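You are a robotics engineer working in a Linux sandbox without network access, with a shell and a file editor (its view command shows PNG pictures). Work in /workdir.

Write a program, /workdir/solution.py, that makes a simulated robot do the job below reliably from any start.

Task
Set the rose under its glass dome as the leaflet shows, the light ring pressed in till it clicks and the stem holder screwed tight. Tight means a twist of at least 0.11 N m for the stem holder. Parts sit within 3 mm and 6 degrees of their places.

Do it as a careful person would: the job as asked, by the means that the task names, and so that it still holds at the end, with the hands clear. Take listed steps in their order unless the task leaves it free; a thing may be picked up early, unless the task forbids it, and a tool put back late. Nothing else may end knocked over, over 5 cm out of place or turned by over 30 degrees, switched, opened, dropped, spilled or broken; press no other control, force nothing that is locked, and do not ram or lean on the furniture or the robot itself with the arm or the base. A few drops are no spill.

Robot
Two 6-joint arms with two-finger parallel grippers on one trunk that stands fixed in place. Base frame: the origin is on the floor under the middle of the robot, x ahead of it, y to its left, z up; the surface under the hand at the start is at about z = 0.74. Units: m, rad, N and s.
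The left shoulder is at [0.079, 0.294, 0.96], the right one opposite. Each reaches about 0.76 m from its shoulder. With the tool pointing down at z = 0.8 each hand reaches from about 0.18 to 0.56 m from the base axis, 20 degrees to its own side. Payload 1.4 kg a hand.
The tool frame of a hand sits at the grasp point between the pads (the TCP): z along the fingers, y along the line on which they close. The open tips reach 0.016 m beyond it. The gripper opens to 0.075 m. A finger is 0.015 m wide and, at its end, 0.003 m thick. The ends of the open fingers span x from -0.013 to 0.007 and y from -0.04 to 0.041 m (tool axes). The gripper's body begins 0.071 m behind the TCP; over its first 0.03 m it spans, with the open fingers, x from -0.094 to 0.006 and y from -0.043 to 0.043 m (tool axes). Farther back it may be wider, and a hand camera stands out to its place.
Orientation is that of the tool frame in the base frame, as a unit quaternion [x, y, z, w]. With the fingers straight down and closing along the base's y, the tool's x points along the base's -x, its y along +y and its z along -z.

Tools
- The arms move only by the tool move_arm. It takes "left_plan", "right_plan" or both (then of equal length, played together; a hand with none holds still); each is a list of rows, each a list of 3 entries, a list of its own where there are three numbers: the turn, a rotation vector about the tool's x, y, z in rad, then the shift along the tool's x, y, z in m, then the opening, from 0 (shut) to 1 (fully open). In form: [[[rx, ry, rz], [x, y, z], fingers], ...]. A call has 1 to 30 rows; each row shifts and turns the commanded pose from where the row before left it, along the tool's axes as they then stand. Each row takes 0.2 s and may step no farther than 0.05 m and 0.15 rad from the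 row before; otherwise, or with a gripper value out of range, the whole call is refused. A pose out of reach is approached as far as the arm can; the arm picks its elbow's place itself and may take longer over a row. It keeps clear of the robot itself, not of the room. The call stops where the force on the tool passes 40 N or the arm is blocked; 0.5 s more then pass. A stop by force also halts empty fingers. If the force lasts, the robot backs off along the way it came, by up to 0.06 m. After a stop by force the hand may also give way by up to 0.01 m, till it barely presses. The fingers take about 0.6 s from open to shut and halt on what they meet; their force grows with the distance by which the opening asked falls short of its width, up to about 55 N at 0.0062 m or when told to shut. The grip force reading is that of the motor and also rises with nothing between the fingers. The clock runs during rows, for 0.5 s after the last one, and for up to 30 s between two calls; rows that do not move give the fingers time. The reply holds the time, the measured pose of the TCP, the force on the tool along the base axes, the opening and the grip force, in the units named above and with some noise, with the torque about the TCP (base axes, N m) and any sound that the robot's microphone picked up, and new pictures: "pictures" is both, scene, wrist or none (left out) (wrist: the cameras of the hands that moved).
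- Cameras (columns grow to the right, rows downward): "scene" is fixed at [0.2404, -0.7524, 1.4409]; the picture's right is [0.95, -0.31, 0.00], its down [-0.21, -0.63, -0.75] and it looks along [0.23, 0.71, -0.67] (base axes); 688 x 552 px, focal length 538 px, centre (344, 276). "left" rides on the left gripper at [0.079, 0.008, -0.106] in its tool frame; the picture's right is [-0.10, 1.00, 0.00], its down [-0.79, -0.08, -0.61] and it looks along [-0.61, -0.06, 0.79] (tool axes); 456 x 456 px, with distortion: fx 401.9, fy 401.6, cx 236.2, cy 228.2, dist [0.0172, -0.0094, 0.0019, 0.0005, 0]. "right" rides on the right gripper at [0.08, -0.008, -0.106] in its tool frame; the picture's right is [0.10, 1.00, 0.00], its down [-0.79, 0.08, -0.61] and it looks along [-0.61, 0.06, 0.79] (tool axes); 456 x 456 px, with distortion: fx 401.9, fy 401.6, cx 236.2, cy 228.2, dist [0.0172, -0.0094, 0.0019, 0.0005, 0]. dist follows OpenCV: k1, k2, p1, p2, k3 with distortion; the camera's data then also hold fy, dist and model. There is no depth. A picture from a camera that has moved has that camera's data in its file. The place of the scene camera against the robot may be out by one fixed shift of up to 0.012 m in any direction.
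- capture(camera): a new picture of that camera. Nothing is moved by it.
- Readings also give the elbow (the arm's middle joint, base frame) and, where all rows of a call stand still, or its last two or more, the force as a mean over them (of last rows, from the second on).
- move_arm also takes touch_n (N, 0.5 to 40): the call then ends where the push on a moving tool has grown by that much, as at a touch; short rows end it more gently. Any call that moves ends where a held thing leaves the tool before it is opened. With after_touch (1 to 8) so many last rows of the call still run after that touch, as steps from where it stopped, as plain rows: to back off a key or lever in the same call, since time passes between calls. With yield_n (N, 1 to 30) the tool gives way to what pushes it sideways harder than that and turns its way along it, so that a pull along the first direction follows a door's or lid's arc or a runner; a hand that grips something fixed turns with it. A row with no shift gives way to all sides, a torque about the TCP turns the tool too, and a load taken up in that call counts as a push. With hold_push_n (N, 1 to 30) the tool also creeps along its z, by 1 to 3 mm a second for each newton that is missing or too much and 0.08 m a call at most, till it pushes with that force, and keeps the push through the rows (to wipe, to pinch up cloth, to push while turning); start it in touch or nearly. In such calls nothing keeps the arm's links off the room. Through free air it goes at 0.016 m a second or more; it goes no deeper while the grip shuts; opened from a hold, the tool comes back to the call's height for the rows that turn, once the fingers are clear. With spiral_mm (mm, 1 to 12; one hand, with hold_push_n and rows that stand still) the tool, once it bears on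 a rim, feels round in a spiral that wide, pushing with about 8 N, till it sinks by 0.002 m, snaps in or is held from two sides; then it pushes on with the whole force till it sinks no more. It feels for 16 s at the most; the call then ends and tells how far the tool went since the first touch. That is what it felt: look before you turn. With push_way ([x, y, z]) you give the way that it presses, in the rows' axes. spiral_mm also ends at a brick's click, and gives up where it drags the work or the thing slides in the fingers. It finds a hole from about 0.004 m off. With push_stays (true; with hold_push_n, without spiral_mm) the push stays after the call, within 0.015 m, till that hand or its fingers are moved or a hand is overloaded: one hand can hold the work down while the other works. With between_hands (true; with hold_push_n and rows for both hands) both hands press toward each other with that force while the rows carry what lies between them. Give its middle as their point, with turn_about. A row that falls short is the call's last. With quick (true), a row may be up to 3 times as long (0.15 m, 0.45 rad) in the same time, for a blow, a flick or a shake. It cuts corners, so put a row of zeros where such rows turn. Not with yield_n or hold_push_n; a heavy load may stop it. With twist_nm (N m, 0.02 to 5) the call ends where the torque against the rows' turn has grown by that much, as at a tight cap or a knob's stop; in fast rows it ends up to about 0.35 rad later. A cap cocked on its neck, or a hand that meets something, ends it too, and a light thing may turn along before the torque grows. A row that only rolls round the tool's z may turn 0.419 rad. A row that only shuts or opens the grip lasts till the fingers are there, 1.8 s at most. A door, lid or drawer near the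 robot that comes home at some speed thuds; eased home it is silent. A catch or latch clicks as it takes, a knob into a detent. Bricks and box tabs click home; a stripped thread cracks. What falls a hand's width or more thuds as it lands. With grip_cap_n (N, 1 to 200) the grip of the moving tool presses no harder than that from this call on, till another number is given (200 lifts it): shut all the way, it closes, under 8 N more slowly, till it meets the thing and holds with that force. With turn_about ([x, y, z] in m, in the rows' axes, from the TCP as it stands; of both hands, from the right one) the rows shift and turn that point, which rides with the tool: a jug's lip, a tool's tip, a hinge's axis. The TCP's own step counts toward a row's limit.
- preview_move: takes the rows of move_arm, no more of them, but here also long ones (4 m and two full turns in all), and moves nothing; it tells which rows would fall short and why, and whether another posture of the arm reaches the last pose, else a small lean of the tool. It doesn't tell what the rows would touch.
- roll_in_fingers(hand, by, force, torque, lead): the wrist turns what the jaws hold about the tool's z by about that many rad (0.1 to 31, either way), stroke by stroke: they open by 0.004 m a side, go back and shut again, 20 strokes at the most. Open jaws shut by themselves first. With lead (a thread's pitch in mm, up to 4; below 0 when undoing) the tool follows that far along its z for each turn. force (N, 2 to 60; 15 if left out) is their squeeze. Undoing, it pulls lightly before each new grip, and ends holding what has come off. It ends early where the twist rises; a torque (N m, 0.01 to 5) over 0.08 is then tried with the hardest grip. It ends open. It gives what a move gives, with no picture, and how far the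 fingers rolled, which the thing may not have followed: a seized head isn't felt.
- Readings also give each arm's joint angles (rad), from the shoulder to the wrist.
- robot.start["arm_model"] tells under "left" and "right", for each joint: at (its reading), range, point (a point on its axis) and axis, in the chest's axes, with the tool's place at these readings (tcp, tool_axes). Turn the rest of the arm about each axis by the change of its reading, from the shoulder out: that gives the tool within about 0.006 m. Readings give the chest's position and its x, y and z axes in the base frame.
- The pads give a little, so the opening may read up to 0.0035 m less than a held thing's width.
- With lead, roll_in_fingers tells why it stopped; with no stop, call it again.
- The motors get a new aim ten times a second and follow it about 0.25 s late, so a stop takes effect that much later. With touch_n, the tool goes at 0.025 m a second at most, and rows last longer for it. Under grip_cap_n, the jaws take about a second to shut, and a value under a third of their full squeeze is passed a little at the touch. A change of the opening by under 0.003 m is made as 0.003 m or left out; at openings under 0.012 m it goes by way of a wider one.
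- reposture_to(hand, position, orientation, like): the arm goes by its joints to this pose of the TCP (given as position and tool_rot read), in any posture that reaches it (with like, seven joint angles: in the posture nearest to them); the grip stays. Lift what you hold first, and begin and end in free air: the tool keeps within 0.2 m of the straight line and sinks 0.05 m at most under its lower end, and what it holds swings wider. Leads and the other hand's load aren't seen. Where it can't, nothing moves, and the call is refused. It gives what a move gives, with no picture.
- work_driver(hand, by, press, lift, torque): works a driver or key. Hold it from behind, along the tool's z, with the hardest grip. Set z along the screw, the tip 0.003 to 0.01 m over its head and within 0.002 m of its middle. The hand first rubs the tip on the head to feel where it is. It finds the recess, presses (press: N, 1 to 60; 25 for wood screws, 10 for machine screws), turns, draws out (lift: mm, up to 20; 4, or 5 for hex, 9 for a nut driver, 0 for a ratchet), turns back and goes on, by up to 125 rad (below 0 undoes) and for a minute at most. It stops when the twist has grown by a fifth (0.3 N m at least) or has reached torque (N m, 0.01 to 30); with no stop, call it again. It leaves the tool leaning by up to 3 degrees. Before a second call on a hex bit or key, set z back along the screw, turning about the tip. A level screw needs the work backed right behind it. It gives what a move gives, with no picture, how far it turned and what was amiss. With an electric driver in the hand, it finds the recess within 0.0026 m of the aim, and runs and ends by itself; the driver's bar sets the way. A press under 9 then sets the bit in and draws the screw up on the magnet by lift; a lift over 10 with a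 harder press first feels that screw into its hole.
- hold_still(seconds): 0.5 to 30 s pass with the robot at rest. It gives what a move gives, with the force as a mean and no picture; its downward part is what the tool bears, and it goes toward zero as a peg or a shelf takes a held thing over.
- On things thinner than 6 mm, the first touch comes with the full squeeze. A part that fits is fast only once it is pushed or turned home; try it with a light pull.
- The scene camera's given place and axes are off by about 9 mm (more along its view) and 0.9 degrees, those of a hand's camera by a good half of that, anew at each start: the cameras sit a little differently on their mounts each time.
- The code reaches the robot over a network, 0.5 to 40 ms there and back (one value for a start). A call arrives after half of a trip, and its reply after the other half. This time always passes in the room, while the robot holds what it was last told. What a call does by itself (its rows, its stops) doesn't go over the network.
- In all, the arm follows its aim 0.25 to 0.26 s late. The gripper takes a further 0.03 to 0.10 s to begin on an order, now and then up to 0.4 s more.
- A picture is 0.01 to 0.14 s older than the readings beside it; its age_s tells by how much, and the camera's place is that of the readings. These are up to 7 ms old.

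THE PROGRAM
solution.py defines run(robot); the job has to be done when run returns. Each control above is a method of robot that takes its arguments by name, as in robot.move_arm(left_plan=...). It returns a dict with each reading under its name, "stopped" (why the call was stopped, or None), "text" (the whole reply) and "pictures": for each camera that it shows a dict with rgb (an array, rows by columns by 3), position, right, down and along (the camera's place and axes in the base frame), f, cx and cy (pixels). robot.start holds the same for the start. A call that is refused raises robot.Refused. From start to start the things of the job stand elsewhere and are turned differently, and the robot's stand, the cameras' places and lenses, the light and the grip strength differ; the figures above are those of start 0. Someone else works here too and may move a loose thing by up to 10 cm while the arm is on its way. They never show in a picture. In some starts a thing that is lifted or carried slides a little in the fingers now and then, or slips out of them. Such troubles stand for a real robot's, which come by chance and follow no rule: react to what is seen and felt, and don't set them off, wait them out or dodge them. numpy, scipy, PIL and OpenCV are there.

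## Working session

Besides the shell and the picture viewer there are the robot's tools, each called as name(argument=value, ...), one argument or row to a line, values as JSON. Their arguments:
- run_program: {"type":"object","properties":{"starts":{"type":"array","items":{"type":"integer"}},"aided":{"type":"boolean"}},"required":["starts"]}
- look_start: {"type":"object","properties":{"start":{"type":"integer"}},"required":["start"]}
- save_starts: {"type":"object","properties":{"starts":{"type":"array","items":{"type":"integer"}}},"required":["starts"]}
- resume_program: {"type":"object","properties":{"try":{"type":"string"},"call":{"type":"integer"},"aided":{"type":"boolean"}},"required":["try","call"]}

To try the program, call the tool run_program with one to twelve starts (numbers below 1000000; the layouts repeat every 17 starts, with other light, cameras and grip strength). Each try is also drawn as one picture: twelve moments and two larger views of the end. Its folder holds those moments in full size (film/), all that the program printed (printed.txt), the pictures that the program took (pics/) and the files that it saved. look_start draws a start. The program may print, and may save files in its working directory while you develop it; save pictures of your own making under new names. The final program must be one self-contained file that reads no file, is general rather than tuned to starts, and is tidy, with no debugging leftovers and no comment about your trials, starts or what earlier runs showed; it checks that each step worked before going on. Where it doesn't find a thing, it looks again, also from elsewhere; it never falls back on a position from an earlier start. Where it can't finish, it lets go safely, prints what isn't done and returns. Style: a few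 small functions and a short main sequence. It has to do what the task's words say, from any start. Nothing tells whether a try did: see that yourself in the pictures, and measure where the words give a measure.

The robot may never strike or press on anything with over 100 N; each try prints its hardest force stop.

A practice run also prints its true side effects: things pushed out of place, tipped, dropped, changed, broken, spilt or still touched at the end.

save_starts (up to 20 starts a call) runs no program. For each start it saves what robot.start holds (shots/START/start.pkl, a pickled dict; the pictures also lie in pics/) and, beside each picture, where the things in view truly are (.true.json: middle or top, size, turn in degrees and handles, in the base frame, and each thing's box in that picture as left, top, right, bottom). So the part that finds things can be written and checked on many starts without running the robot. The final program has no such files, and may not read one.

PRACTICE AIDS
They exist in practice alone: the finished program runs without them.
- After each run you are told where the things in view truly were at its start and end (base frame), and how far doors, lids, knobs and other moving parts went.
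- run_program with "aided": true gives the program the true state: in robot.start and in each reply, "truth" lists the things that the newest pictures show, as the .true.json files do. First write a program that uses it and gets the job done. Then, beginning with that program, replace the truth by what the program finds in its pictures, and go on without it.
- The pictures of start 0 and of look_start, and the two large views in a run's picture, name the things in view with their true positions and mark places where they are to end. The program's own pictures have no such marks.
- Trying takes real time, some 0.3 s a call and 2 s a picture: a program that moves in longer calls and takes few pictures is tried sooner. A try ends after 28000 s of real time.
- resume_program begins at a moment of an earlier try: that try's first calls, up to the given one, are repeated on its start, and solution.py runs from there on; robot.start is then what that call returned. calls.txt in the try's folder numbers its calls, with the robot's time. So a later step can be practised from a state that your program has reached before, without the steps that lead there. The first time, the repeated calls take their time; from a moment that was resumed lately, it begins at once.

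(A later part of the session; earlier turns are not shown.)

```bash
cd /workdir && cat src/c_hand.py src/d_shapes.py
```

```text
# ---------------------------------------------------------------- hands

STROKE = 0.075
CAMERA = {"left": nudge([0.0794, 0.0078, -0.1071, -0.4968, -0.5476, 1.6017]),
          "right": nudge([0.0798, -0.0078, -0.1061, -0.5338, -0.4839, 1.4167])}
FINGERTIP = np.array([[7, 0, 16], [7, 2.7, 16], [-3.9, 0, 16], [-16.4, 0, 2.1], [-30.3, 0, -19.3],
                      [7, 7.4, -10.1], [7, 0, -30]]) / 1000
FINGER = np.vstack([FINGERTIP, np.array([[-70, 0, -66], [7, 0, -66], [7, 20, -42], [7, 25, -66]]) / 1000])
BALL = lathe((0, -1), (0.71, -0.71), (1, 0), (0.71, 0.71), (0, 1), n=8) * 1000

# Balls (x, y, z, radius) that cover a finger, the rest of the hand and the forearm.
FINGER_BALLS = np.array([[4, 1.5, 13, 3], [-2, 1.5, 12, 3], [3, 3, 0, 4], [-13, 3, 0, 4], [2, 4, -15, 5],
                         [-26, 4, -18, 5], [-1, 8, -35, 9], [-44, 6, -37, 7], [-2, 16, -55, 9],
                         [-65, 8, -52, 9]]) / 1000
HAND_BALLS = np.array([[x, y, -82, 18] for x in (-80, -44, -8) for y in (-29, 0, 29)]
                      + [[-44, 0, z, 33] for z in (-115, -150, -180)]
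                      + [[20, 0, -120, 10], [50, 0, -120, 10], [87, -6, -116, 19], [87, 6, -116, 19]]) / 1000
FOREARM_BALLS = np.array([[x, 0, 60 * min(1, x / 80), 40] for x in (0, 60, 120, 180, 245)]) / 1000


def both_fingers(points, width):
    left = points + np.eye(points.shape[1])[1] * width / 2
    return left, left * (1, -1, 1, 1)[:points.shape[1]]


class Hand:
    """One arm. `trim` holds its joint offsets, the shift of its base and that of its camera."""

    def __init__(self, robot, name):
        self.robot, self.name, self.side = robot, name, 1 if name == "left" else -1
        self.trim, self.opening, self.other, self.load, self.finger_sights = np.zeros(15), 1.0, None, None, []
        self.heard = []
        self.note(robot.start)
        self.aim = self.first = self.q

    def note(self, reply):
        self.reply = reply
        rotation = Rotation.from_quat(reply[self.name + "_tool_rot"]).as_matrix()
        self.q = joints_for(self.side, pose(rotation, reply[self.name + "_position"]))
        self.width = reply[self.name + "_gripper_width"]
        self.force = np.array(reply[self.name + "_contact_force"])
        self.heard += [reply["heard"]] if reply.get("heard") else []

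    def frames(self, q, trim=None):
        """Where the joints and the tool truly are at the readings q."""
        trim = self.trim if trim is None else trim
        return at(*trim[6:9]) @ links(self.side, q + trim[:6] + sag(self.side, q))

    def camera(self, q, trim=None):
        trim = self.trim if trim is None else trim
        return self.frames(q, trim)[6] @ CAMERA[self.name] @ nudge(trim[9:])

    @property
    def pose(self):
        return self.frames(self.q)[6]

    def solve(self, T):
        """The readings at which the tool truly is at T, and how much room the joints then have."""
        true = joints_for(self.side, at(*-self.trim[6:9]) @ T)
        q = true - self.trim[:6]
        q = q - sag(self.side, q)
        return q, np.minimum(joint_room(true), joint_room(q))

    def balls(self, q, width):
        """Centres and radii of balls that cover the arm; the four at the fingertips come first."""
        hand = np.vstack([np.stack(both_fingers(FINGER_BALLS, width), 1).reshape(-1, 4), HAND_BALLS])
        frames = self.frames(q)
        centres = np.concatenate([apply(frames[6], hand[:, :3]), apply(frames[2], FOREARM_BALLS[:, :3])], -2)
        return centres, np.r_[hand[:, 3], FOREARM_BALLS[:, 3]]

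    def rows_to(self, q, pace):
        """Rows that take the aim straight through joint space to q."""
        q = np.clip(q, LOWEST, HIGHEST)
        count = int(np.ceil(max(np.abs(q - self.aim).sum() / 0.14, 1)))
        while True:
            poses = links(self.side, np.linspace(self.aim, q, count + 1))[6]
            steps = inv(poses[:-1]) @ poses[1:]
            if norm(steps[:, :3, 3], axis=1).max() <= pace:
                self.aim = q
                return [[step[3:].tolist(), step[:3].tolist(), self.opening] for step in map(step_of, steps)]
            count += 1

    def play(self, rows, rest=2, **options):
        rows = rows + [[[0, 0, 0], [0, 0, 0], self.opening]] * rest
        for first in range(0, len(rows), 30):
            self.note(self.robot.move_arm(**{self.name + "_plan": rows[first:first + 30]}, **options))
            self.other.note(self.reply)
            if self.reply["stopped"] or "out of reach" in self.reply["text"]:
                self.aim = self.q.copy()
                raise Trouble(self.reply["stopped"] or f"out of the {self.name} arm's reach")

    def follow(self, path, pace=0.035, rest=2):
        """Run through a list of joint readings."""
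        self.play([row for q in path for row in self.rows_to(q, pace)], rest)

    def line(self, start, end):
        """Joint readings along the straight way between two poses."""
        step = step_of(inv(start) @ end)
        count = int(max(norm(step[:3]) / 0.015, norm(step[3:]) / 0.1)) + 1
        path, room = self.solve(np.array([start @ nudge(step * (k + 1) / count) for k in range(count)]))
        if room.min() < 0:
            raise Trouble(f"out of the {self.name} arm's reach")
        return path

    def miss(self, T):
        """The way that is left to the tool pose T: for the foot of what the hand holds, or else for the tool."""
        return apply(T - self.pose, self.load.offset[:3, 3] if self.load else np.zeros(3))

    def settle(self, T, within=0.001):
        """Work off what friction in the joints leaves of the way to T."""
        goal = self.line(T, T)[0]
        for k in range(12):
            if k < 4 and norm(step_of(inv(self.pose) @ T)[3:]) > 0.012:
                self.follow([self.aim + 0.8 * (goal - self.q)], rest=0)
            elif norm(self.miss(T)) > within:
                self.shift(0.6 * self.miss(T))

    def slide(self, T, pace=0.02, within=0.001):
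        """Go straight to T."""
        self.follow(self.line(self.pose, T), pace)
        self.settle(T, within)

    def rise(self, height):
        """Go straight up, so far or as far as the arm can."""
        heights = np.linspace(0, height, 9)
        barred = self.solve(at(z=heights) @ self.pose)[1] < 0.01
        self.slide(at(z=heights[np.argmax(np.r_[barred[1:], True])]) @ self.pose, within=0.003)

    def advance(self, start, end, **options):
        """Move the aim by the short way from one pose to another."""
        here, there = self.solve(np.array([start, end]))[0]
        self.play(self.rows_to(self.aim + there - here, 0.02), 0, **options)

    def shift(self, way):
        self.advance(self.pose, at(*way) @ self.pose)

    def lower(self, T, push=7.0, guided=0.0):
        """Go down to T in small steps until the tool is there, pushes with so many newtons or bends the wrist.

        The readings steer it, but for the last stretch, on which a seat guides it. Gives the height that is left.
        """
        free, forces = self.pose, [self.force[2]] * 2
        for _ in range(90):
            aside, height = self.miss(T)[:2], -self.miss(T)[2]
            bent = norm(step_of(self.pose @ inv(free))[3:5])
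            felt = np.array(forces[-2:]) - np.median(forces[:6])
            if height < 0.0005 or felt.min() > push or felt[1] > 2 * push or bent > 0.022:
                break
            steered = height > guided
            step = np.clip(min(abs(height - guided), height) / 4, 0.001, 0.003 if steered else 0.002)
            if steered and norm(aside) > 0.0009 + (height - guided) / 5:
                step = 0.0003
            self.shift(np.r_[0.45 * steered * aside, -step])
            forces.append(self.force[2])
            if height + self.miss(T)[2] > max(0.7 * step, 0.001):
                free = self.pose
            trace(self, T, step)
        return height

    def open(self, width):
        self.opening = float(np.clip(width / STROKE, 0, 1))
        self.play([], 4)

    def shut(self, force):
        self.opening = 0.0
        self.play([], 8, grip_cap_n=force)

    def pinch(self, width):
        """Hold a soft thing without squashing it: close to a width, anew until the fingers come to rest at it."""
        asked = width - 0.0003
        for _ in range(12):
            self.opening = asked / STROKE
            for _ in range(2):
                with suppress(Trouble):  # the thing gives way at the touch, which reads as losing it
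                    self.play([], 4, grip_cap_n=200)
            if abs(self.width - width) < 0.0006:
                return
            asked -= 0.25 * (self.width - width)
            self.open(width + 0.008)
        raise Trouble("the fingers do not come to rest at the width asked")

    def look(self):
        return View(self, self.robot.capture(camera=self.name)["pictures"][self.name])

    def look_from(self, q):
        self.follow([q])
        return self.look()


# ---------------------------------------------------------------- the things on the table

SURE = 40  # the belief above which a thing counts as found


def leaf(x_side, y_side):
    base, tip = np.array([9.4, 4.1, 1.6]), np.array([35.7, 15.9, 6.2])
    widths = ((0, 0.3), (0.15, 0.75), (0.38, 1), (0.6, 0.85), (0.8, 0.48), (1, 0))
    return np.array([base + (tip - base) * along + np.multiply(edge, wide) for along, wide in widths
                     for edge in ((-4.2, 9.4, 1.8), (4.2, -9.4, 1.8))]) * (x_side, y_side, 1) / 1000


# A way in which a thing can lie on the table: its pose, the turn about the vertical after which it
# looks the same again (degrees), how good it is for putting the thing down, and what it stands in.
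# Rests with a merit under 1 are those that a thing comes to by falling.
Rest = namedtuple("Rest", "pose period merit stand", defaults=(1, []))


class Place:
    """A spot on the table where a thing may be, how sure that is, and the sightings of it."""

    def __init__(self, spot, rest, belief=0.0):
        self.spot, self.rest, self.belief, self.sightings = level(spot), rest, belief, []


class Thing:
    """Something that is recognised by its shape; the first piece's material is what it is sought by.

    A loose thing has `places`; one that is held or built in has a `carrier` and a pose `offset` from it.
    `home` is the place of its stand, if it has one.
    """

    def __init__(self, name, shape, *rests):
        self.name, self.shape, self.rests = name, shape, rests
        self.places, self.carrier, self.offset, self.home = [], None, None, None
        self.last_seen, self.lost = at(0.45, 0, TABLE), False
        self.grip, self.fitter, self.tries, self.done = None, None, Counter(), False
        self.corners = np.vstack([corners for _, corners in shape])
        lying = np.vstack([corners for _, corners in self.lying(rests[0])])
        self.radius, self.height = norm(lying[:, :2], axis=1).max(), lying[:, 2].max()

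    @property
    def place(self):
        return max(self.places, key=lambda place: place.belief, default=None)

    @property
    def known(self):
        rivals = [place.belief for place in self.places if self.lost and place is not self.place]
        return bool(self.carrier or self.places and self.place.belief > max([SURE, *np.multiply(rivals, 1.5)]))

    @property
    def pose(self):
        if self.carrier:
            return self.carrier.pose @ self.offset
        return self.place.spot @ self.place.rest.pose if self.places else self.last_seen

    def forget(self):
        self.last_seen, self.carrier, self.places, self.lost = self.pose, None, [], True

    def in_sight(self, T):
        """The shape at a pose, less the foot that is sunk in a stand or a slot."""
        sunk = 0.008 if self.rests[0].stand and lean(T) < 1 and not isinstance(self.carrier, Hand) else 0
        return [(material, np.maximum(corners, (-1, -1, sunk))) for material, corners in self.shape]

    def lying(self, rest):
        """The shape as it rests on the table."""
        return [(material, apply(rest.pose, corners)) for material, corners in self.in_sight(rest.pose)] + rest.stand

    def solids(self):
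        return [apply(self.pose, corners) for _, corners in self.shape]

    def stand_solids(self):
        return [apply(self.home.spot, corners) for _, corners in self.home.rest.stand] if self.home else []


def level(T):
    """The pose on the table's top that lies under T and faces the same way."""
    return at(T[0, 3], T[1, 3], TABLE) @ rz(heading(T[:3, 0]))


def make_things():
    upright, over = np.eye(4), ry(np.pi / 2)
    cap = [(47.85 * np.cos(a), 99.6 + 41.6 * np.sin(a)) for a in np.linspace(0, 1.4, 7)]
    bloom = (8.7, 47), (16, 51), (19.9, 57), (21.3, 64), (19.4, 72), (16.6, 79), (9.7, 84)
    plate = (18.5, 0), (20, 2), (20, 22), (16, 27)
    things = [
        Thing("plinth", [("marble", lathe((68, 4), (68, 26), (66.8, 27.3), n=72)),
                         ("groove", lathe((46.65, 26.8), n=72)),
                         ("brass", block((-23.3, 23.3), (-60.4, -51.7), (27.3, 35.7))),
                         ("brass", lathe((2.6, 30), (2.6, 52.5), (1.6, 53.5), n=16))], Rest(upright, 360)),
        Thing("dome", [("brass", lathe((10.6, 151.9), (10.6, 162.4), (6.9, 165))),
                       ("brass", lathe((10.5, 137.4), (10.5, 141.4))), ("brass", lathe((4.6, 141), (4.6, 152), n=16)),
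                       ("glass", lathe((47.85, 0), *cap, n=48))], Rest(upright, 0)),
        Thing("ring", [("black", lathe((29.1, 0), (29.1, 11.8), n=48))], Rest(upright, 0)),
        Thing("moss", [("green", lathe((18.9, 0), (18.9, 20.1), (15.2, 24)))],
              Rest(upright, 0), Rest(at(z=0.0189) @ over @ at(z=-0.012), 360, 0.5)),
        Thing("sprig", [("green", lathe((10.5, 0), (10.5, 14.8)))]
              + [("green", leaf(x, y)) for x in (1, -1) for y in (1, -1)], Rest(upright, 180)),
        Thing("rose", [("red", lathe(*bloom, n=24)), ("green", lathe((1, 0), (2.5, 3), (3, 36), n=16)),
                       ("green", lathe((3, 36), (7, 44), (10, 49), n=16))],
              Rest(at(z=0.021) @ over @ at(z=-0.065), 360), Rest(at(z=0.085) @ over @ over, 0, 0)),
        Thing("holder", [("brass", lathe((12.9, 0), (12.9, 10.7))), ("brass", lathe((6.8, 10.7), (6.8, 33.9)))],
              Rest(at(z=0.0118) @ ry(radians(104.5)) @ at(z=-0.014), 360), Rest(upright, 0)),
        Thing("plate", [("brass", np.vstack([block((-half, half), (-1.5, 1.5), (z,)) for half, z in plate]))],
              Rest(at(z=0.012), 180, 1, [("oak", block((-35, 35), (-25, 25), (0, 20)))]),
              Rest(at(z=0.0015) @ over @ rz(-np.pi / 2) @ at(z=-0.0135), 360, 0.5)),
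        Thing("rose block", [("hole", lathe((4, 30), n=12)), ("oak", block((-30, 30), (-30, 30), (0, 30)))],
              Rest(upright, 90))]
    return {thing.name: thing for thing in things}


def blobs(view, shape):
    """Places on the table at which a patch of a shape's colour has about the right size."""
    material = shape[0][0]
    corners = np.vstack([corners for kind, corners in shape if kind == material])
    mask = cv2.morphologyEx(view.shows(material), cv2.MORPH_CLOSE, disc(2)) * view.clear
    _, _, stats, centres = cv2.connectedComponentsWithStats(mask)
    for area, uv in zip(stats[1:, 4], centres[1:]):
        point = view.on_level(uv, TABLE + corners[:, 2].mean())
        if area > 10 and norm(point - view.pose[:3, 3]) < 0.6 and norm(point[:2]) < 0.9:
            outlines = view.project(apply(at(*point[:2], TABLE) @ rz(around(45)[:4]), corners)).astype(np.float32)
            areas = [cv2.contourArea(cv2.convexHull(points)) for points in outlines]
            if 0.2 * min(areas) < area < 1.7 * max(areas):
                yield point[:2]


def coloured(view, T, material, corners):
    """How much of the inside of a piece shows its colour; what is out of sight counts for less than half."""
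    inner = corners[::len(corners) // 20 + 1] * 0.8 + corners.mean(0) * 0.2
    uv = view.project(apply(T, inner))
    return np.where(view.sees(uv), sample(view.shows(material), uv), 0.4).mean(-1)


def rough_spot(view, shape, point, radius, period):
    """The spot near a point at which the inside of a shape best falls on its colours."""
    shifts = np.linspace(-0.25, 0.25, 5) * radius
    x, y, yaw = combinations(shifts, shifts, radians(np.arange(0, max(period, 1), 10)))
    spots = at(point[0] + x, point[1] + y, TABLE) @ rz(yaw)
    score = sum(coloured(view, spots, *piece) for piece in shape if piece[0] not in ("groove", "glass"))
    return spots[(score - np.hypot(x, y)).argmax()]


def track(view, thing, others, slack=2.0):
    """Weigh a thing's possible places by a view; the fit of the likeliest, if the view confirms it.

    slack is how far off the camera may be, in mm.
    """
    def fit_at(spot, rest):
        near = norm(spot[:2, 3] - view.pose[:2, 3])
        hiding = [solid for other in others if other.name != "dome" for solid in other.solids()
                  if norm(solid[:, :2].mean(0) - view.pose[:2, 3]) < near or other.carrier is thing]
        spread = (10 + slack, 10 + slack, slack, slack / 4, slack / 4, 12 if rest.period else 0.01)
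        return Fit([view], thing.lying(rest), spot, spread, (14, 10, 6, 4, 3), hiding)

    def confirms(fit):
        return fit.share > 0.55 and fit.count > 20 and fit.whole > 0.3

    fits = {place: fit_at(place.spot, place.rest) for place in thing.places}
    for rest in (rest for rest in thing.rests if rest.merit == 1 or thing.lost):
        shape = thing.lying(rest)
        for point in blobs(view, shape):
            taken = [(other.pose, other.radius * 0.8) for other in others if not other.carrier]
            taken += [(fit.pose, thing.radius) for fit in fits.values() if confirms(fit) and fit.share > 0.9 and not thing.lost]
            if any(norm(T[:2, 3] - point) < radius for T, radius in taken):
                continue
            spot = rough_spot(view, shape, point, thing.radius, rest.period)
            for fit in (fit_at(spot @ rz(yaw), rest) for yaw in ((0, np.pi) if rest.merit < 1 <= rest.period else (0,))):
                same = [place for place in fits if place.rest is rest and alike(place, fit.pose, slack)]
                oriented = thing.name != "plinth" or coloured(view, fit.pose, *shape[2]) > 0.58  # by its slot
                if confirms(fit) and oriented and (not same or fit.count > fits[same[0]].count):
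                    fits[same[0] if same else Place(fit.pose, rest)] = fit
    for place, fit in fits.items():
        rivals = [rival for rival in fits.values() if norm(rival.pose[:2, 3] - fit.pose[:2, 3]) < thing.radius]
        if confirms(fit) and all(fit.count * fit.share > 0.97 * rival.count * rival.share for rival in rivals):
            place.belief = min(place.belief + fit.count * fit.share ** 3, 300)
            place.sightings.append(Sighting(view, fit, thing.radius))
            place.spot = level(fit.pose)
        elif fit.whole > 0.6:
            place.belief *= 0.25 if fit.share < 0.4 else 0.7
    ranked = sorted((place for place in fits if place.belief > 3), key=lambda place: -place.belief)
    thing.places = [place for k, place in enumerate(ranked)
                    if not any(better.rest is place.rest and alike(better, place.spot, 0) for better in ranked[:k])]
    if thing.known:
        thing.last_seen, thing.home = thing.pose, thing.place if thing.place.rest.stand else thing.home
    return fits[thing.place] if thing.places and confirms(fits[thing.place]) else None


def alike(place, spot, slack):
    """Whether a spot is the same as a place, but for the error of the camera."""
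    period = radians(place.rest.period or 1)
    turned = (heading(spot[:3, 0]) - heading(place.spot[:3, 0]) + period / 2) % period - period / 2
    return norm(spot[:2, 3] - place.spot[:2, 3]) < 0.014 + slack * 0.002 and abs(turned) < 0.3
```

```bash
cd /workdir && cat src/e_calib.py src/f_map.py
```

```text
# ---------------------------------------------------------------- calibration

TRIM_SPREAD = np.r_[radians([1, 1, 1, 4, 3, 3]), 0.02, 0.02, 0.015, 0.004, 0.004, 0.005, radians([0.3] * 3)]


class Sighting:
    """A fitted pose in a camera's frame, with weights for how far it can be trusted."""

    def __init__(self, view, fit, radius):
        self.hand, self.q, self.seen = view.hand, view.q, inv(view.pose) @ fit.free
        ray = np.r_[inv(self.seen)[:3, 3], 0, 0, 0]
        floor = np.diag([0.0006] * 3 + [0.004] * 3) ** 2 + np.outer(ray, ray) * (norm(ray) / radius / 1500) ** 2
        self.weight = np.linalg.cholesky(inv(inv(fit.information + np.eye(6)) + floor)).T


def sight_fingers(view):
    """Note where the camera has the two fingertips."""
    view.clear[:] = 1
    shape = [("finger", tip) for tip in both_fingers(FINGERTIP, view.width)]
    fit = Fit([view], shape, view.hand.frames(view.q)[6], (5, 5, 5, 0.2, 0.2, 0.2), (30, 22, 14, 8, 5, 3, 3))
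    if fit.count > 50:
        view.hand.finger_sights.append(Sighting(view, fit, 0.05))
    view.place()


def weighted_misses(errors, sightings, periods=None):
    """Shift and turn of each of some poses, weighted as its sighting says."""
    if periods is not None:
        errors = errors @ rz(-np.round(heading(errors[:, :3, 0]) / periods) * periods)
    steps = np.c_[errors[:, :3, 3], Rotation.from_matrix(errors[:, :3, :3]).as_rotvec()]
    return np.einsum("nij,nj->ni", [sighting.weight for sighting in sightings], steps).ravel()


def calibrate(hands, places):
    """Find the trims of the hands, and the places, that best explain all sightings."""
    def misses(x):
        spots, out, priors = x[15 * len(hands):].reshape(-1, 3), [], []
        spots = at(spots[:, 0], spots[:, 1], TABLE) @ rz(spots[:, 2])
        for hand, trim in zip(hands, x[:15 * len(hands)].reshape(-1, 15)):
            pairs = [(k, s) for k, place in enumerate(places) for s in place.sightings if s.hand is hand]
            if pairs:
                index, sightings = map(list, zip(*pairs))
                seen = hand.camera(np.array([s.q for s in sightings]), trim) @ [s.seen for s in sightings]
                periods = radians([places[k].rest.period or 1e-3 for k in index])
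                out.append(weighted_misses(inv(seen) @ spots[index], sightings, periods))
            if hand.finger_sights:
                seen = CAMERA[hand.name] @ nudge(trim[9:]) @ [s.seen for s in hand.finger_sights]
                out.append(weighted_misses(inv(seen), hand.finger_sights))
            drift = hand.frames(hand.first, trim)[6] - links(hand.side, hand.first)[6]
            priors += [trim / TRIM_SPREAD, drift[:3, 3] / 0.006]
        priors = np.concatenate(priors + [(x - start)[15 * len(hands):]])
        return np.concatenate(out + [priors]), len(priors)

    x = start = np.concatenate([hand.trim for hand in hands]
                               + [(*place.spot[:2, 3], heading(place.spot[:3, 0])) for place in places])
    for tolerance in (30, 6, 2.5):
        miss, firm = misses(x)
        slope = np.array([(misses(x + 1e-6 * e)[0] - miss) / 1e-6 for e in np.eye(len(x))]).T
        step = np.zeros(len(x))
        for _ in range(6):
            weight = 1 / (1 + ((miss + slope @ step) / tolerance) ** 2)
            weight[-firm:] = 1
            step = -np.linalg.solve(slope.T @ (slope * weight[:, None]), slope.T @ (weight * miss))
        x = x + step
    for hand, trim in zip(hands, x[:15 * len(hands)].reshape(-1, 15)):
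        hand.trim = trim
    for place, (px, py, yaw) in zip(places, x[15 * len(hands):].reshape(-1, 3)):
        place.spot = at(px, py, TABLE) @ rz(yaw)


# ---------------------------------------------------------------- obstacles

CELL, CORNER, CELLS = 0.003, np.array([0.0, -0.75]), (330, 500)
GROUND = np.stack(np.meshgrid(*[CORNER[k] + CELL * np.arange(CELLS[k]) for k in (0, 1)], indexing="ij"), -1)


def cells_of(points):
    """Column and row in the maps."""
    return ((points[..., :2] - CORNER) / CELL)[..., ::-1]


def read(image, points):
    column, row = np.moveaxis(np.round(cells_of(points)).astype(int), -1, 0)
    return image[..., np.clip(row, 0, CELLS[0] - 1), np.clip(column, 0, CELLS[1] - 1)]


def table_top(views):
    """Which cells lie on the table."""
    votes = np.zeros(CELLS)
    for view in views:
        uv = view.project(np.dstack([GROUND, np.full(CELLS, TABLE)]))
        votes += sample((view.shows("table") - np.float32(0.4)) * view.clear, uv)
    bare = cv2.morphologyEx((votes > 0).astype(np.uint8), cv2.MORPH_OPEN, disc(4))
    _, labels, stats, _ = cv2.connectedComponentsWithStats(bare)
    top = np.zeros(CELLS, np.uint8)
    fill(top, np.argwhere(labels == 1 + stats[1:, 4].argmax())[:, ::-1], 1)
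    return top


def backwards(top):
    """The way from the table's front edge to its back."""
    front = GROUND[top > 0][norm(GROUND[top > 0], axis=1).argmin()]
    return front / norm(front)


def clutter_heights(views, solids, top):
    """How high strange things stand on the table at the most, by carving away all that shows wood."""
    region = np.zeros(CELLS, np.uint8)
    fill(region, cells_of(np.vstack([GROUND[top > 0], GROUND[top > 0] + 0.3 * backwards(top)])), 1)
    ballots = []
    for view in views:
        known = np.zeros_like(view.clear)
        for solid in solids + view.solids:
            if ((solid - view.pose[:3, 3]) @ view.pose[:3, 2]).min() > 0.02:
                fill(known, view.project(solid), 1)
        ballots.append(np.where(view.shows("wood"), -2.5, np.where(cv2.dilate(known, disc(5)), -0.01, 1)) * view.clear)
    heights, solid = np.zeros(CELLS, np.float32), cv2.erode(region, disc(3)) > 0
    levels = (0.006, 0.02, 0.035, 0.05, 0.07, 0.09, 0.12, 0.15, 0.19, 0.23, 0.28)
    for height, above in zip(levels, levels[1:]):
        points = np.c_[GROUND[solid], np.full(solid.sum(), TABLE + height)]
        solid[solid] = sum(sample(ballot, view.project(points)) for view, ballot in zip(views, ballots)) >= 0
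        solid = cv2.morphologyEx(solid.astype(np.uint8), cv2.MORPH_OPEN, disc(2)) > 0
        heights[cv2.dilate(solid.astype(np.uint8), disc(1)) > 0] = TABLE + above
    return heights


class Obstacles:
    """A map of heights that tells how far points are from what stands on the table."""
    RINGS = (0, 1, 2, 3, 5, 7, 10, 14, 20, 28)

    def __init__(self, clutter, solids):
        heights = clutter.copy()
        heights[(GROUND[..., 0] < 0.163) & (np.abs(GROUND[..., 1]) < 0.43)] = 0.865
        heights[norm(np.abs(GROUND) - shoulder(1)[:2], axis=-1) < 0.068] = 1.0
        for solid in solids:
            footprint = np.zeros(CELLS, np.uint8)
            fill(footprint, cells_of(solid), 1)
            heights = np.maximum(heights, footprint * np.float32(solid[:, 2].max()))
        layers = [heights]
        for grown in np.diff(self.RINGS):
            layers.append(cv2.dilate(layers[-1], disc(grown)))
        self.layers = np.array(layers)

    def distance(self, points):
        across = np.convolve(self.RINGS, (0.5, 0.5))[:-1] * CELL
        above = np.maximum(points[..., 2] - read(self.layers, points), 0)
        return np.minimum(np.hypot(across.reshape((-1,) + (1,) * (points.ndim - 1)), above).min(0), 0.09)
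```

```bash
cd /workdir && cat src/g_bench.py src/h_plan.py
```

```text
# ---------------------------------------------------------------- looking and moving about

PARKED = np.array([0.6, -0.3, 0.4, -0.1, 0, 0])

# Tool poses of the first look round: outward turn of the arm, reach, height, tilt and roll.
STATIONS = [(15, 0.25, 0.98, 5, 0), (15, 0.37, 0.98, 15, -35), (0, 0.44, 0.98, 15, -35), (-15, 0.44, 0.98, 15, -35),
            (0, 0.44, 0.98, 15, 35), (0, 0.37, 0.98, 5, 35), (-15, 0.25, 0.98, 15, 70), (-15, 0.25, 0.98, 5, 105),
            (-30, 0.37, 0.95, 15, 35), (-60, 0.25, 0.98, 15, 70), (0, 0.37, 0.98, 5, -105), (30, 0.25, 0.95, 5, -105)]


def station(hand, outward, reach, height, tilt, roll):
    return hand.solve(at(*shoulder(hand.side)[:2], height) @ rz(radians(outward) * hand.side) @ at(reach)
                      @ pointing(radians(roll) * hand.side, radians(tilt)))[0]


def parked(hand):
    return PARKED * (hand.side, 1, 1, 1, 1, 1)


def is_parked(hand):
    return np.abs(hand.q - parked(hand)).max() < 0.1


def postures_facing(hand, target, distances):
    """Joint readings at which a hand's camera has a point in sight, ahead of the fingers."""
    yaw, tilt, side, distance = combinations(around(15), radians(np.arange(-20, 51, 10)), radians([-20, 0, 20]), distances)
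    facing = pointing(yaw, tilt) @ rx(side) @ CAMERA[hand.name]
    facing[:, :3, 3] = target
    q, room = hand.solve(facing @ at(0, 0.17 * distance, -distance) @ inv(CAMERA[hand.name]))
    return q[room > 0.08], distance[room > 0.08]


def gaps(hand, q, width, obstacles, leeway=0.0):
    """The free space round the fingers, and round the rest of an arm, at some joint readings."""
    centres, radii = hand.balls(q, width)
    free, height = obstacles.distance(centres), centres[..., 2] - TABLE
    free[..., :20] += 0.003 + leeway
    height[..., :4] += 0.005
    gap = np.minimum(free, height) - radii
    return gap[..., :20].min(-1), gap[..., 20:].min(-1)


def gap_to_arm(hand, points, radii=0):
    """The free space between an arm as it stands and each of some sets of points or balls."""
    centres, own = hand.balls(hand.q, hand.width)
    return ((cdist(points.reshape(-1, 3), centres) - own).min(1).reshape(points.shape[:-1]) - radii).min(-1)


def least_gap(hand, q, obstacles):
    return np.minimum(np.minimum(*gaps(hand, q, hand.width, obstacles)),
                      gap_to_arm(hand.other, *hand.balls(q, hand.width)) - 0.045)


def calibrate_hand(hand, views):
    """Calibrate a hand on the plinth, from some views and from more that it takes high above the table."""
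    for view in views[1::3]:
        sight_fingers(view)
    calibrate([hand], [])
    plinth = make_things()["plinth"]
    for view in views:
        view.place()
        track(view, plinth, [], 20)
    for _ in range(3):
        q, distance = postures_facing(hand, plinth.pose[:3, 3] if plinth.places else (0.5, 0, TABLE),
                                      np.arange(0.25, 0.5, 0.03))
        centres, radii = hand.balls(q, STROKE)
        high = ((centres[..., 2] - radii).min(1) > 0.925) & (norm(centres[..., :2], axis=-1).max(1) < 0.66)
        high &= (centres[:, :36, 0].min(1) > 0.17) & (q[:, 2] < 0.7)
        q, distance = q[high], distance[high]
        chosen, weighted = [distance.argmin()], q * (2, 1, 1, 1.5, 1.5, 1)
        for _ in range(5):
            chosen.append((cdist(weighted, weighted[chosen]).min(1) - 6 * distance).argmax())
        views += [hand.look_from(posture) for posture in sorted(q[chosen], key=lambda posture: posture[5])]
        sighted = [view for view in views[-6:] if track(view, plinth, [], 20)]
        if len(sighted) >= 4:
            calibrate([hand], [plinth.place])
            misses = [hand.camera(s.q) @ s.seen[:, 3] - plinth.pose[:, 3] for s in plinth.place.sightings]
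            if np.percentile(norm(misses, axis=1), 70) < 0.005:
                return
            plinth.place.sightings, hand.trim[:9] = [], 0
    raise Trouble(f"the {hand.name} camera did not get a steady sight of the plinth")


class Bench:
    """Both hands, and all that is known about the table."""

    def __init__(self, robot):
        left, right = self.hands = Hand(robot, "left"), Hand(robot, "right")
        left.other, right.other = right, left
        self.things = make_things()
        self.plinth, self.top, self.clutter = self.things["plinth"], np.zeros(CELLS), np.zeros(CELLS, np.float32)

    def survey(self):
        """Look over the table with each hand, calibrate both and map what stands there."""
        views = []
        for hand in self.hands:
            hand.other.follow([parked(hand.other)])
            own = [hand.look_from(station(hand, *where)) for where in STATIONS]
            calibrate_hand(hand, own)
            views += own
        for view in views:
            view.place()
        self.top = table_top(views)
        for view in views:
            self.study(view)
        calibrate(self.hands, [thing.place for thing in self.known()])
        for view in views:
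            view.place()
        self.clutter = clutter_heights(views, self.solids(), self.top)

    def known(self, *without):
        return [thing for thing in self.things.values() if thing.known and thing not in without]

    def solids(self, *without):
        """All known things that no hand holds, and their stands."""
        return ([solid for thing in self.known(*without) if thing.carrier not in self.hands for solid in thing.solids()]
                + [solid for thing in self.things.values() for solid in thing.stand_solids()])

    def obstacles(self, *without):
        return Obstacles(self.clutter, self.solids(*without))

    def study(self, view):
        """Bring the places of all loose things up to date; the plate stands with its face to the front."""
        for thing in self.things.values():
            if not thing.carrier:
                track(view, thing, self.known(thing))
        for place in self.things["plate"].places:
            if place.rest.stand and place.spot[:2, 1] @ backwards(self.top) < 0:
                place.spot = place.spot @ rz(np.pi)
        view.solids = self.solids()

    def travel(self, hand, goal):
        """Take an arm to some joint readings, rising and drawing back as far as things in the way ask for."""
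        def corners(q):
            T = hand.frames(q)[6]
            up, back = combinations((0.03, 0.07, 0.12, 0.16), (0, 0.07, 0.14))
            raised, room = hand.solve(at(-back * np.cos(q[0]), -back * np.sin(q[0]), up) @ T)
            folded = [np.clip(q + np.multiply(k, (0, -1, 0.5, 0, 0, 0)), LOWEST + 0.1, HIGHEST - 0.1) for k in (0.3, 0.7)]
            return np.vstack([q, raised[room > 0.03], folded, np.r_[q[0], PARKED[1:]], np.r_[q[0], -0.3, -0.1, -0.1, 0, 0]])

        def way(start, end, count):
            q = np.linspace(*np.broadcast_arrays(start, end), count)
            if not heavy:
                return q, 0
            tools = hand.frames(q)[6]
            upright = rz(heading((tools @ hand.load.offset)[..., :3, 0])) @ inv(hand.load.offset)
            upright[..., :3, 3] = tools[..., :3, 3]
            q, room = hand.solve(upright)
            return q, (room < 0.02).any(0)

        def cost(start, end, count):
            q, barred = way(start, end, count)
            gap, strain = least_gap(hand, q, obstacles) - barred, 0
            if hand.load:
                T = hand.frames(q)[6] @ hand.load.offset
                points = apply(T, hand.load.corners[::len(hand.load.corners) // 100 + 1])
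                gap = np.minimum(gap, np.minimum(obstacles.distance(points), points[..., 2] - TABLE).min(-1))
                strain = (T[..., 2, 3] - TABLE).mean(0) * 6
            danger = np.maximum(1 - gap / 0.035, 0) ** 3 + 3 * (gap < 0.004)
            return norm((end - start) * (1, 1, 1, 0.6, 0.5, 0.3), axis=-1) + 4 * danger.max(0) + 8 * danger.mean(0) + strain, gap.min(0)

        obstacles, first, last, heavy = self.obstacles(), corners(hand.q), corners(goal), hand.load and hand.load.name in HEAVY
        (out, _), (over, gap), (down, _) = cost(hand.q, first, 8), cost(first[:, None], last, 30), cost(last, goal, 8)
        i, j = np.unravel_index((0.4 * out[:, None] + over + 0.4 * down).argmin(), over.shape)
        if gap[i, j] <= 0:
            raise Trouble(f"no free way for the {hand.name} arm")
        for start, end in pairwise([hand.q] + [first[i]] * int(i > 0) + [last[j]] + [goal] * int(j > 0)):
            hand.follow(way(start, end, 2 + int(heavy and np.abs(end - start).sum() / 0.1 or 0))[0][1:], 0.02 if hand.load else 0.035)

    def park(self, hand):
        if not is_parked(hand):
            self.travel(hand, parked(hand))
        if not hand.load and hand.opening < 1:
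            hand.open(STROKE)

    def viewpoint(self, hand, target, distance, shun=(), elevation=0.8):
        """Joint readings with a free sight of a point, from another side than the cameras at `shun`."""
        obstacles, (q, far) = self.obstacles(), postures_facing(hand, target, distance + np.arange(0, 0.2, 0.035))
        cameras = hand.camera(q)
        way = (cameras[:, :3, 3] - target) / norm(cameras[:, :3, 3] - target, axis=1, keepdims=True)
        sight = target + way[:, None] * np.linspace(0.05, distance, 12)[:, None]
        score = 60 * (np.minimum(gap_to_arm(hand.other, sight), 0.025) + np.minimum(obstacles.distance(sight).min(1), 0.01)) - 4 * far
        score -= np.abs(np.arcsin(way[:, 2]) - elevation) + 0.1 * np.abs(q[:, 4:]).sum(1) + 0.7 * np.abs(cameras[:, 2, 0])
        for eye in shun:
            score -= 2.5 * (way @ (eye - target) / norm(eye - target)) ** 4
        free = (least_gap(hand, q, obstacles) > 0.03) & (gap_to_arm(hand.other, *hand.balls(q, hand.width)) > 0.085)
        if not free.any():
            raise Trouble(f"no viewpoint for the {hand.name} camera")
        return q[free][score[free].argmax()]

    def look_at(self, hand, target, distance=0.24, **wishes):
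        self.travel(hand, self.viewpoint(hand, target, distance, **wishes))
        return hand.look()

    def find(self, thing):
        """Search the table for a thing, from changing sides, beginning where it was last seen."""
        spots = GROUND[25::50, 25::50][self.top[25::50, 25::50] > 0]
        spots = spots[cdist(spots, [shoulder(1)[:2], shoulder(-1)[:2]]).min(1) < 0.72]
        last, eyes = thing.last_seen[:2, 3], []
        for k, spot in enumerate([last] * 3 + sorted(spots, key=lambda spot: norm(spot - last))[:14]):
            if thing.known:
                return
            spot = thing.pose[:2, 3] if thing.places and k % 3 else spot
            hand = self.hands[int(spot[1] < 0.15 * (-1) ** k)]
            with suppress(Trouble):
                self.park(hand.other)
                view = self.look_at(hand, np.r_[spot, TABLE + 0.7 * thing.height], 0.27, shun=eyes[-3:], elevation=1.0)
                eyes.append(view.pose[:3, 3])
                self.study(view)
        if not thing.known:
            raise Trouble(f"the {thing.name} is nowhere to be seen")

    def confirm(self, thing):
        """Look whether a loose thing still stands where it was seen, and find it if not."""
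        if thing.known and not thing.carrier:
            hand = self.hands[int(thing.pose[1, 3] < 0)]
            with suppress(Trouble):
                self.park(hand.other)
                view = self.look_at(hand, thing.pose[:3, 3] + (0, 0, 0.7 * thing.height), 0.27)
                thing.place.belief = SURE
                self.study(view)
        self.find(thing)


# ---------------------------------------------------------------- choosing grips and ways

class Grip:
    """A tool pose on a part: the pads close on its axis at a height, from a yaw and with a tilt,
    and the tips reach `depth` beyond it; it may be rolled, or set off along the yaw (mm and degrees)."""

    def __init__(self, height, width, opening, yaw, tilt, merit=1.0, depth=5, roll=0, ahead=0):
        self.pose = (rz(radians(yaw)) @ at(ahead / 1000, 0, height / 1000) @ pointing(0, radians(tilt))
                     @ rz(radians(roll)) @ at(-0.002, 0, depth / 1000 - 0.016))
        self.width, self.opening, self.merit = width / 1000, opening / 1000, merit


class Handling:
    """How a part is handled: the turn in degrees that leaves it the same, the squeeze, its seat on
    the plinth, the heights above that (mm) at which it is lined up, and its grips. `push` is the force
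    at which it counts as caught; a part with a `gap` is held at that width."""

    def __init__(self, period, force, seat, stages, grips, push=4, gap=0.0):
        self.turns, self.force, self.seat, self.grips = rz(around(period)), force, seat, grips
        self.push, self.gap = push, gap
        *self.stages, self.entry, self.proud = np.array(stages) / 1000
        self.lift = max(self.stages[0], 0.03)
        self.stages = [height for height in self.stages if height < 0.1]


def easy(tilt, best=10):
    return 1 - abs(tilt - best) / 120


TILTS = (-15, 0, 15, 25, 35, 42, 47, 52)
HEAVY, SOFT = ("plinth", "dome"), ("moss", "sprig", "rose")
HANDLING = {
    "plinth": Handling(360, 55, None, (30, 0, 0),
                       [Grip(44, 5, 30, yaw, tilt, easy(2 * tilt, 0)) for yaw in range(0, 360, 20) for tilt in (0, 15, 30, 42, 52)]),
    "ring": Handling(15, 15, at(z=0.024), (42, 4, 1), [Grip(10, 58, 75, 0, tilt, easy(tilt)) for tilt in TILTS]),
    "moss": Handling(15, 4, at(z=0.024), (43, 29, 0), [Grip(19, 38, 56, 0, tilt, easy(tilt)) for tilt in TILTS]
                     + [Grip(17, 38, 56, 0, tilt, 0.3) for tilt in (-42, -90, 90, -120, 120)]),
    "holder": Handling(15, 30, at(z=0.048), (22, 5, 4),
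                       [Grip(25, 13.5, 36, 0, tilt, 0.5 if tilt else 1) for tilt in (0, 30, -33, -40, 48, 55, 62, 70, 85, 105)]
                       + [Grip(6, 25.8, 44, 0, tilt, 0.45) for tilt in (-70, -90, -105, -125, 125, 140, 150)]
                       + [Grip(6, 25.8, 46, 0, 140, 0.15, roll=roll) for roll in (-30, 30)]
                       + [Grip(17, 34, 50, 0, tilt, 0.15, 3, roll) for tilt in (95, 110) for roll in (-90, 90)]),
    "sprig": Handling(180, 9, at(z=0.059), (36, 23, 0),
                      [Grip(13, 20.7, 42, yaw, tilt, easy(tilt) * (1 if min(yaw, 180 - yaw) < 25 else 0.5))
                       for yaw in range(0, 180, 20) for tilt in TILTS], gap=0.0199),
    "rose": Handling(15, 5, at(z=0.060), (38, 22, 0),
                     [Grip(62, 40, 62, 0, tilt, easy(abs(tilt), 62))
                      for tilt in (-140, -130, -110, -90, -70, -55, -45, 50, 56, 62, 68, 74, 90, 110, 130, 140)]),
    "dome": Handling(15, 55, at(z=0.021), (152, 64, 18, 8, 0),
                     [Grip(158, 21, 50, 0, tilt, easy(tilt, 50), 6 + tilt / 10) for tilt in (20, 30, 40, 50, 60, 70)]),
    "plate": Handling(360, 15, at(0, -0.056, 0.029), (24, 7, 0),
                      [Grip(19, 40, 54, 90, tilt) for tilt in (48, 54)]
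                      + [Grip(21, 3, 10, yaw, -47, 0.5, ahead=13) for yaw in (0, 180)]
                      + [Grip(13, 40, 54, 90, tilt, 0.4, 3.5 - abs(tilt - 90) / 10) for tilt in (54, 70, 90, 110, 125)], push=8)}
STEEPEST = {"holder": 0.1, "sprig": 0.75}  # the most that a grip may be tilted to seat these parts
FLANGE_GRIP = Grip(9, 25.8, 50, 0, 0)


def ease(hand, thing, poses, grip, obstacles):
    """How well a hand can hold a thing at and above some poses, for each of its turns: 0 to 1."""
    handling = HANDLING[thing.name]
    leeway = 0.01 * (thing.name == "plate")  # its grips clear the dome by less than the map can tell
    tools = poses[..., None, :, :] @ handling.turns @ grip.pose
    score = np.maximum(1 - np.abs(tools[..., 2, 1]) * (1.8 if thing.name == "rose" else 3.5), 0)
    for height in (0, handling.lift):
        q, room = hand.solve(at(z=height) @ tools[score > 0])
        marks = np.clip((room - 0.02) / 0.3, 0, 1) * (1 - 0.12 * np.abs(q[:, 4:]).sum(1))
        fingers, rest = gaps(hand, q[marks > 0], grip.opening, obstacles, leeway)
        marks[marks > 0] *= np.clip(fingers / 0.008, 0, 1) ** 0.7 * np.clip((rest - 0.002) / 0.025, 0, 1) ** 0.7
        score[score > 0] = np.minimum(score[score > 0], marks)
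    return score


def access(bench, thing, *without):
    """How well a thing could be taken with the best grip, if some others were out of the way."""
    obstacles = bench.obstacles(thing, *without)
    return max(grip.merit * ease(hand, thing, thing.pose, grip, obstacles).max()
               for hand in bench.hands for grip in HANDLING[thing.name].grips)


def free_spots(bench, thing, step):
    """Spots on the table where a thing fits, and how roomy they are: 0 to 1."""
    bare = (bench.obstacles(thing).layers[0] == 0) & (bench.top > 0)
    spare = cv2.distanceTransform(bare.astype(np.uint8), cv2.DIST_L2, 5)[::step, ::step] * CELL - thing.radius
    spots = GROUND[::step, ::step]
    reach = np.minimum(*[norm(spots - shoulder(side)[:2], axis=-1) for side in (1, -1)])
    good = (spare > 0.008) & (reach < 0.58) & (np.abs(spots[..., 1]) < 0.45)
    return at(*spots[good].T, TABLE), np.minimum(spare[good] / 0.03, 1)


def stopovers(bench, thing):
    """Where a thing can be put down on its way: the pose it is let go in, the one it ends in, and their merit."""
    spots, room = free_spots(bench, thing, 9)
    best = np.argsort(0.5 * norm(spots[:, :2, 3] - (0.38, 0), axis=1) - room)[:80:2]
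    let_go, ends, merits = [], [], []
    for rest in thing.rests:
        tipped = thing.name == "holder" and not rest.period
        for yaw in [0] if rest.stand else radians(np.arange(0, 360 if tipped else max(rest.period, 1), 30)):
            ends.append((thing.home.spot[None] if rest.stand else spots[best]) @ rz(yaw) @ rest.pose)
            let_go.append(ends[-1] @ at(z=0.0034) @ ry(0.26) if tipped else ends[-1])
            merits.append([0.2] if rest.stand else rest.merit * room[best])
    return np.concatenate(let_go), np.concatenate(ends), np.concatenate(merits)


def plan(bench, thing, goals):
    """The next move of a thing towards any of some poses, by way of the table if need be.

    Gives the hand, the grip, the poses at which the thing is taken and let go, and whether that is a goal.
    """
    handling, obstacles = HANDLING[thing.name], bench.obstacles(thing)
    if thing.carrier in bench.hands:
        options, taking = [(thing.carrier, thing.grip)], np.ones((1, 1))
    else:
        options = [(hand, grip) for hand in bench.hands for grip in handling.grips]
        taking = np.array([grip.merit * 0.7 ** thing.tries[hand, grip] * ease(hand, thing, thing.pose, grip, obstacles)
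                           for hand, grip in options])

    def seating(options):
        return np.array([ease(hand, thing, goals, grip, obstacles).max(-1) * (np.pi - lean(grip.pose) < STEEPEST.get(thing.name, 4))
                         for hand, grip in options])

    targets, worth = goals, seating(options)
    if (taking.max(1) * worth.max(1)).max() < 0.06:
        let_go, ends, merit = stopovers(bench, thing)
        everyone = [(hand, grip) for hand in bench.hands for grip in handling.grips]
        putting = np.array([ease(hand, thing, let_go, grip, obstacles).max(-1) for hand, grip in everyone]) * merit
        picking = np.array([ease(hand, thing, ends, grip, obstacles).max(-1) * grip.merit for hand, grip in everyone])
        onward = last = seating(everyone).max(1)
        for _ in range(2):
            value = putting * 0.15 * (picking * onward[:, None]).max(0)
            onward = np.maximum(last, value.max(1))
        targets, worth = np.concatenate([goals, let_go]), np.c_[worth, value[[everyone.index(o) for o in options]]]
    total = taking.max(1)[:, None] * worth
    if not total.any():
        raise Trouble(f"no way to move the {thing.name}")
    k, target = np.unravel_index(total.argmax(), total.shape)
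    hand, grip = options[k]
    landing = targets[target] @ handling.turns[ease(hand, thing, targets[target], grip, obstacles).argmax()]
    return hand, grip, thing.pose @ handling.turns[taking[k].argmax()], landing, target < len(goals)


ORDER = ["ring", "moss", "holder", "sprig", "rose", "dome", "plate"]


def choose_site(bench):
    """Poses for the plinth at which the hands can best fit all the parts, the nearer the better."""
    plinth, (spots, merit) = bench.plinth, free_spots(bench, bench.plinth, 5)
    spots, merit = np.concatenate([[at(*plinth.pose[:3, 3])], spots]), np.r_[1, merit]
    farther = cdist(spots[:, :2, 3], [shoulder(1)[:2], shoulder(-1)[:2]]).max(1)
    merit *= np.exp(-2 * norm(spots[:, :3, 3] - plinth.pose[:3, 3], axis=1) - 7 * np.maximum(farther - 0.48, 0))
    yaws = heading(plinth.pose[:3, 0]) + around(15)
    score = merit[:, None] * (0.85 + 0.15 * np.cos(around(15)))
    for name in ("holder", "plate", "dome", "rose", "ring", "moss"):
        best = np.argsort(-score.max(1))[:400 if name == "holder" else 60]
        spots, score, part, handling = spots[best], score[best], bench.things[name], HANDLING[name]
        obstacles = bench.obstacles(plinth, *[bench.things[other] for other in ORDER[:ORDER.index(name) + 1]])
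        seats = spots[:, None] @ rz(yaws if name == "plate" else yaws[:1]) @ handling.seat
        marks = 0
        for hand in bench.hands:
            for grip in handling.grips[:1 if name == "holder" else None]:
                taking = grip.merit * ease(hand, part, part.pose, grip, obstacles).max()
                if name == "holder":
                    marks = np.maximum(marks, ease(hand, part, seats, grip, obstacles).mean(-1) ** 1.5)
                elif taking or name != "plate":
                    marks = np.maximum(marks, max(taking, 0.08 * (name != "plate")) * ease(hand, part, seats, grip, obstacles).max(-1))
        score = score * marks
    if not score.any():
        raise Trouble("no room for the plinth within reach")
    k, yaw = np.nonzero(score > 0.85 * score.max())
    return spots[k] @ rz(yaws[yaw])
```

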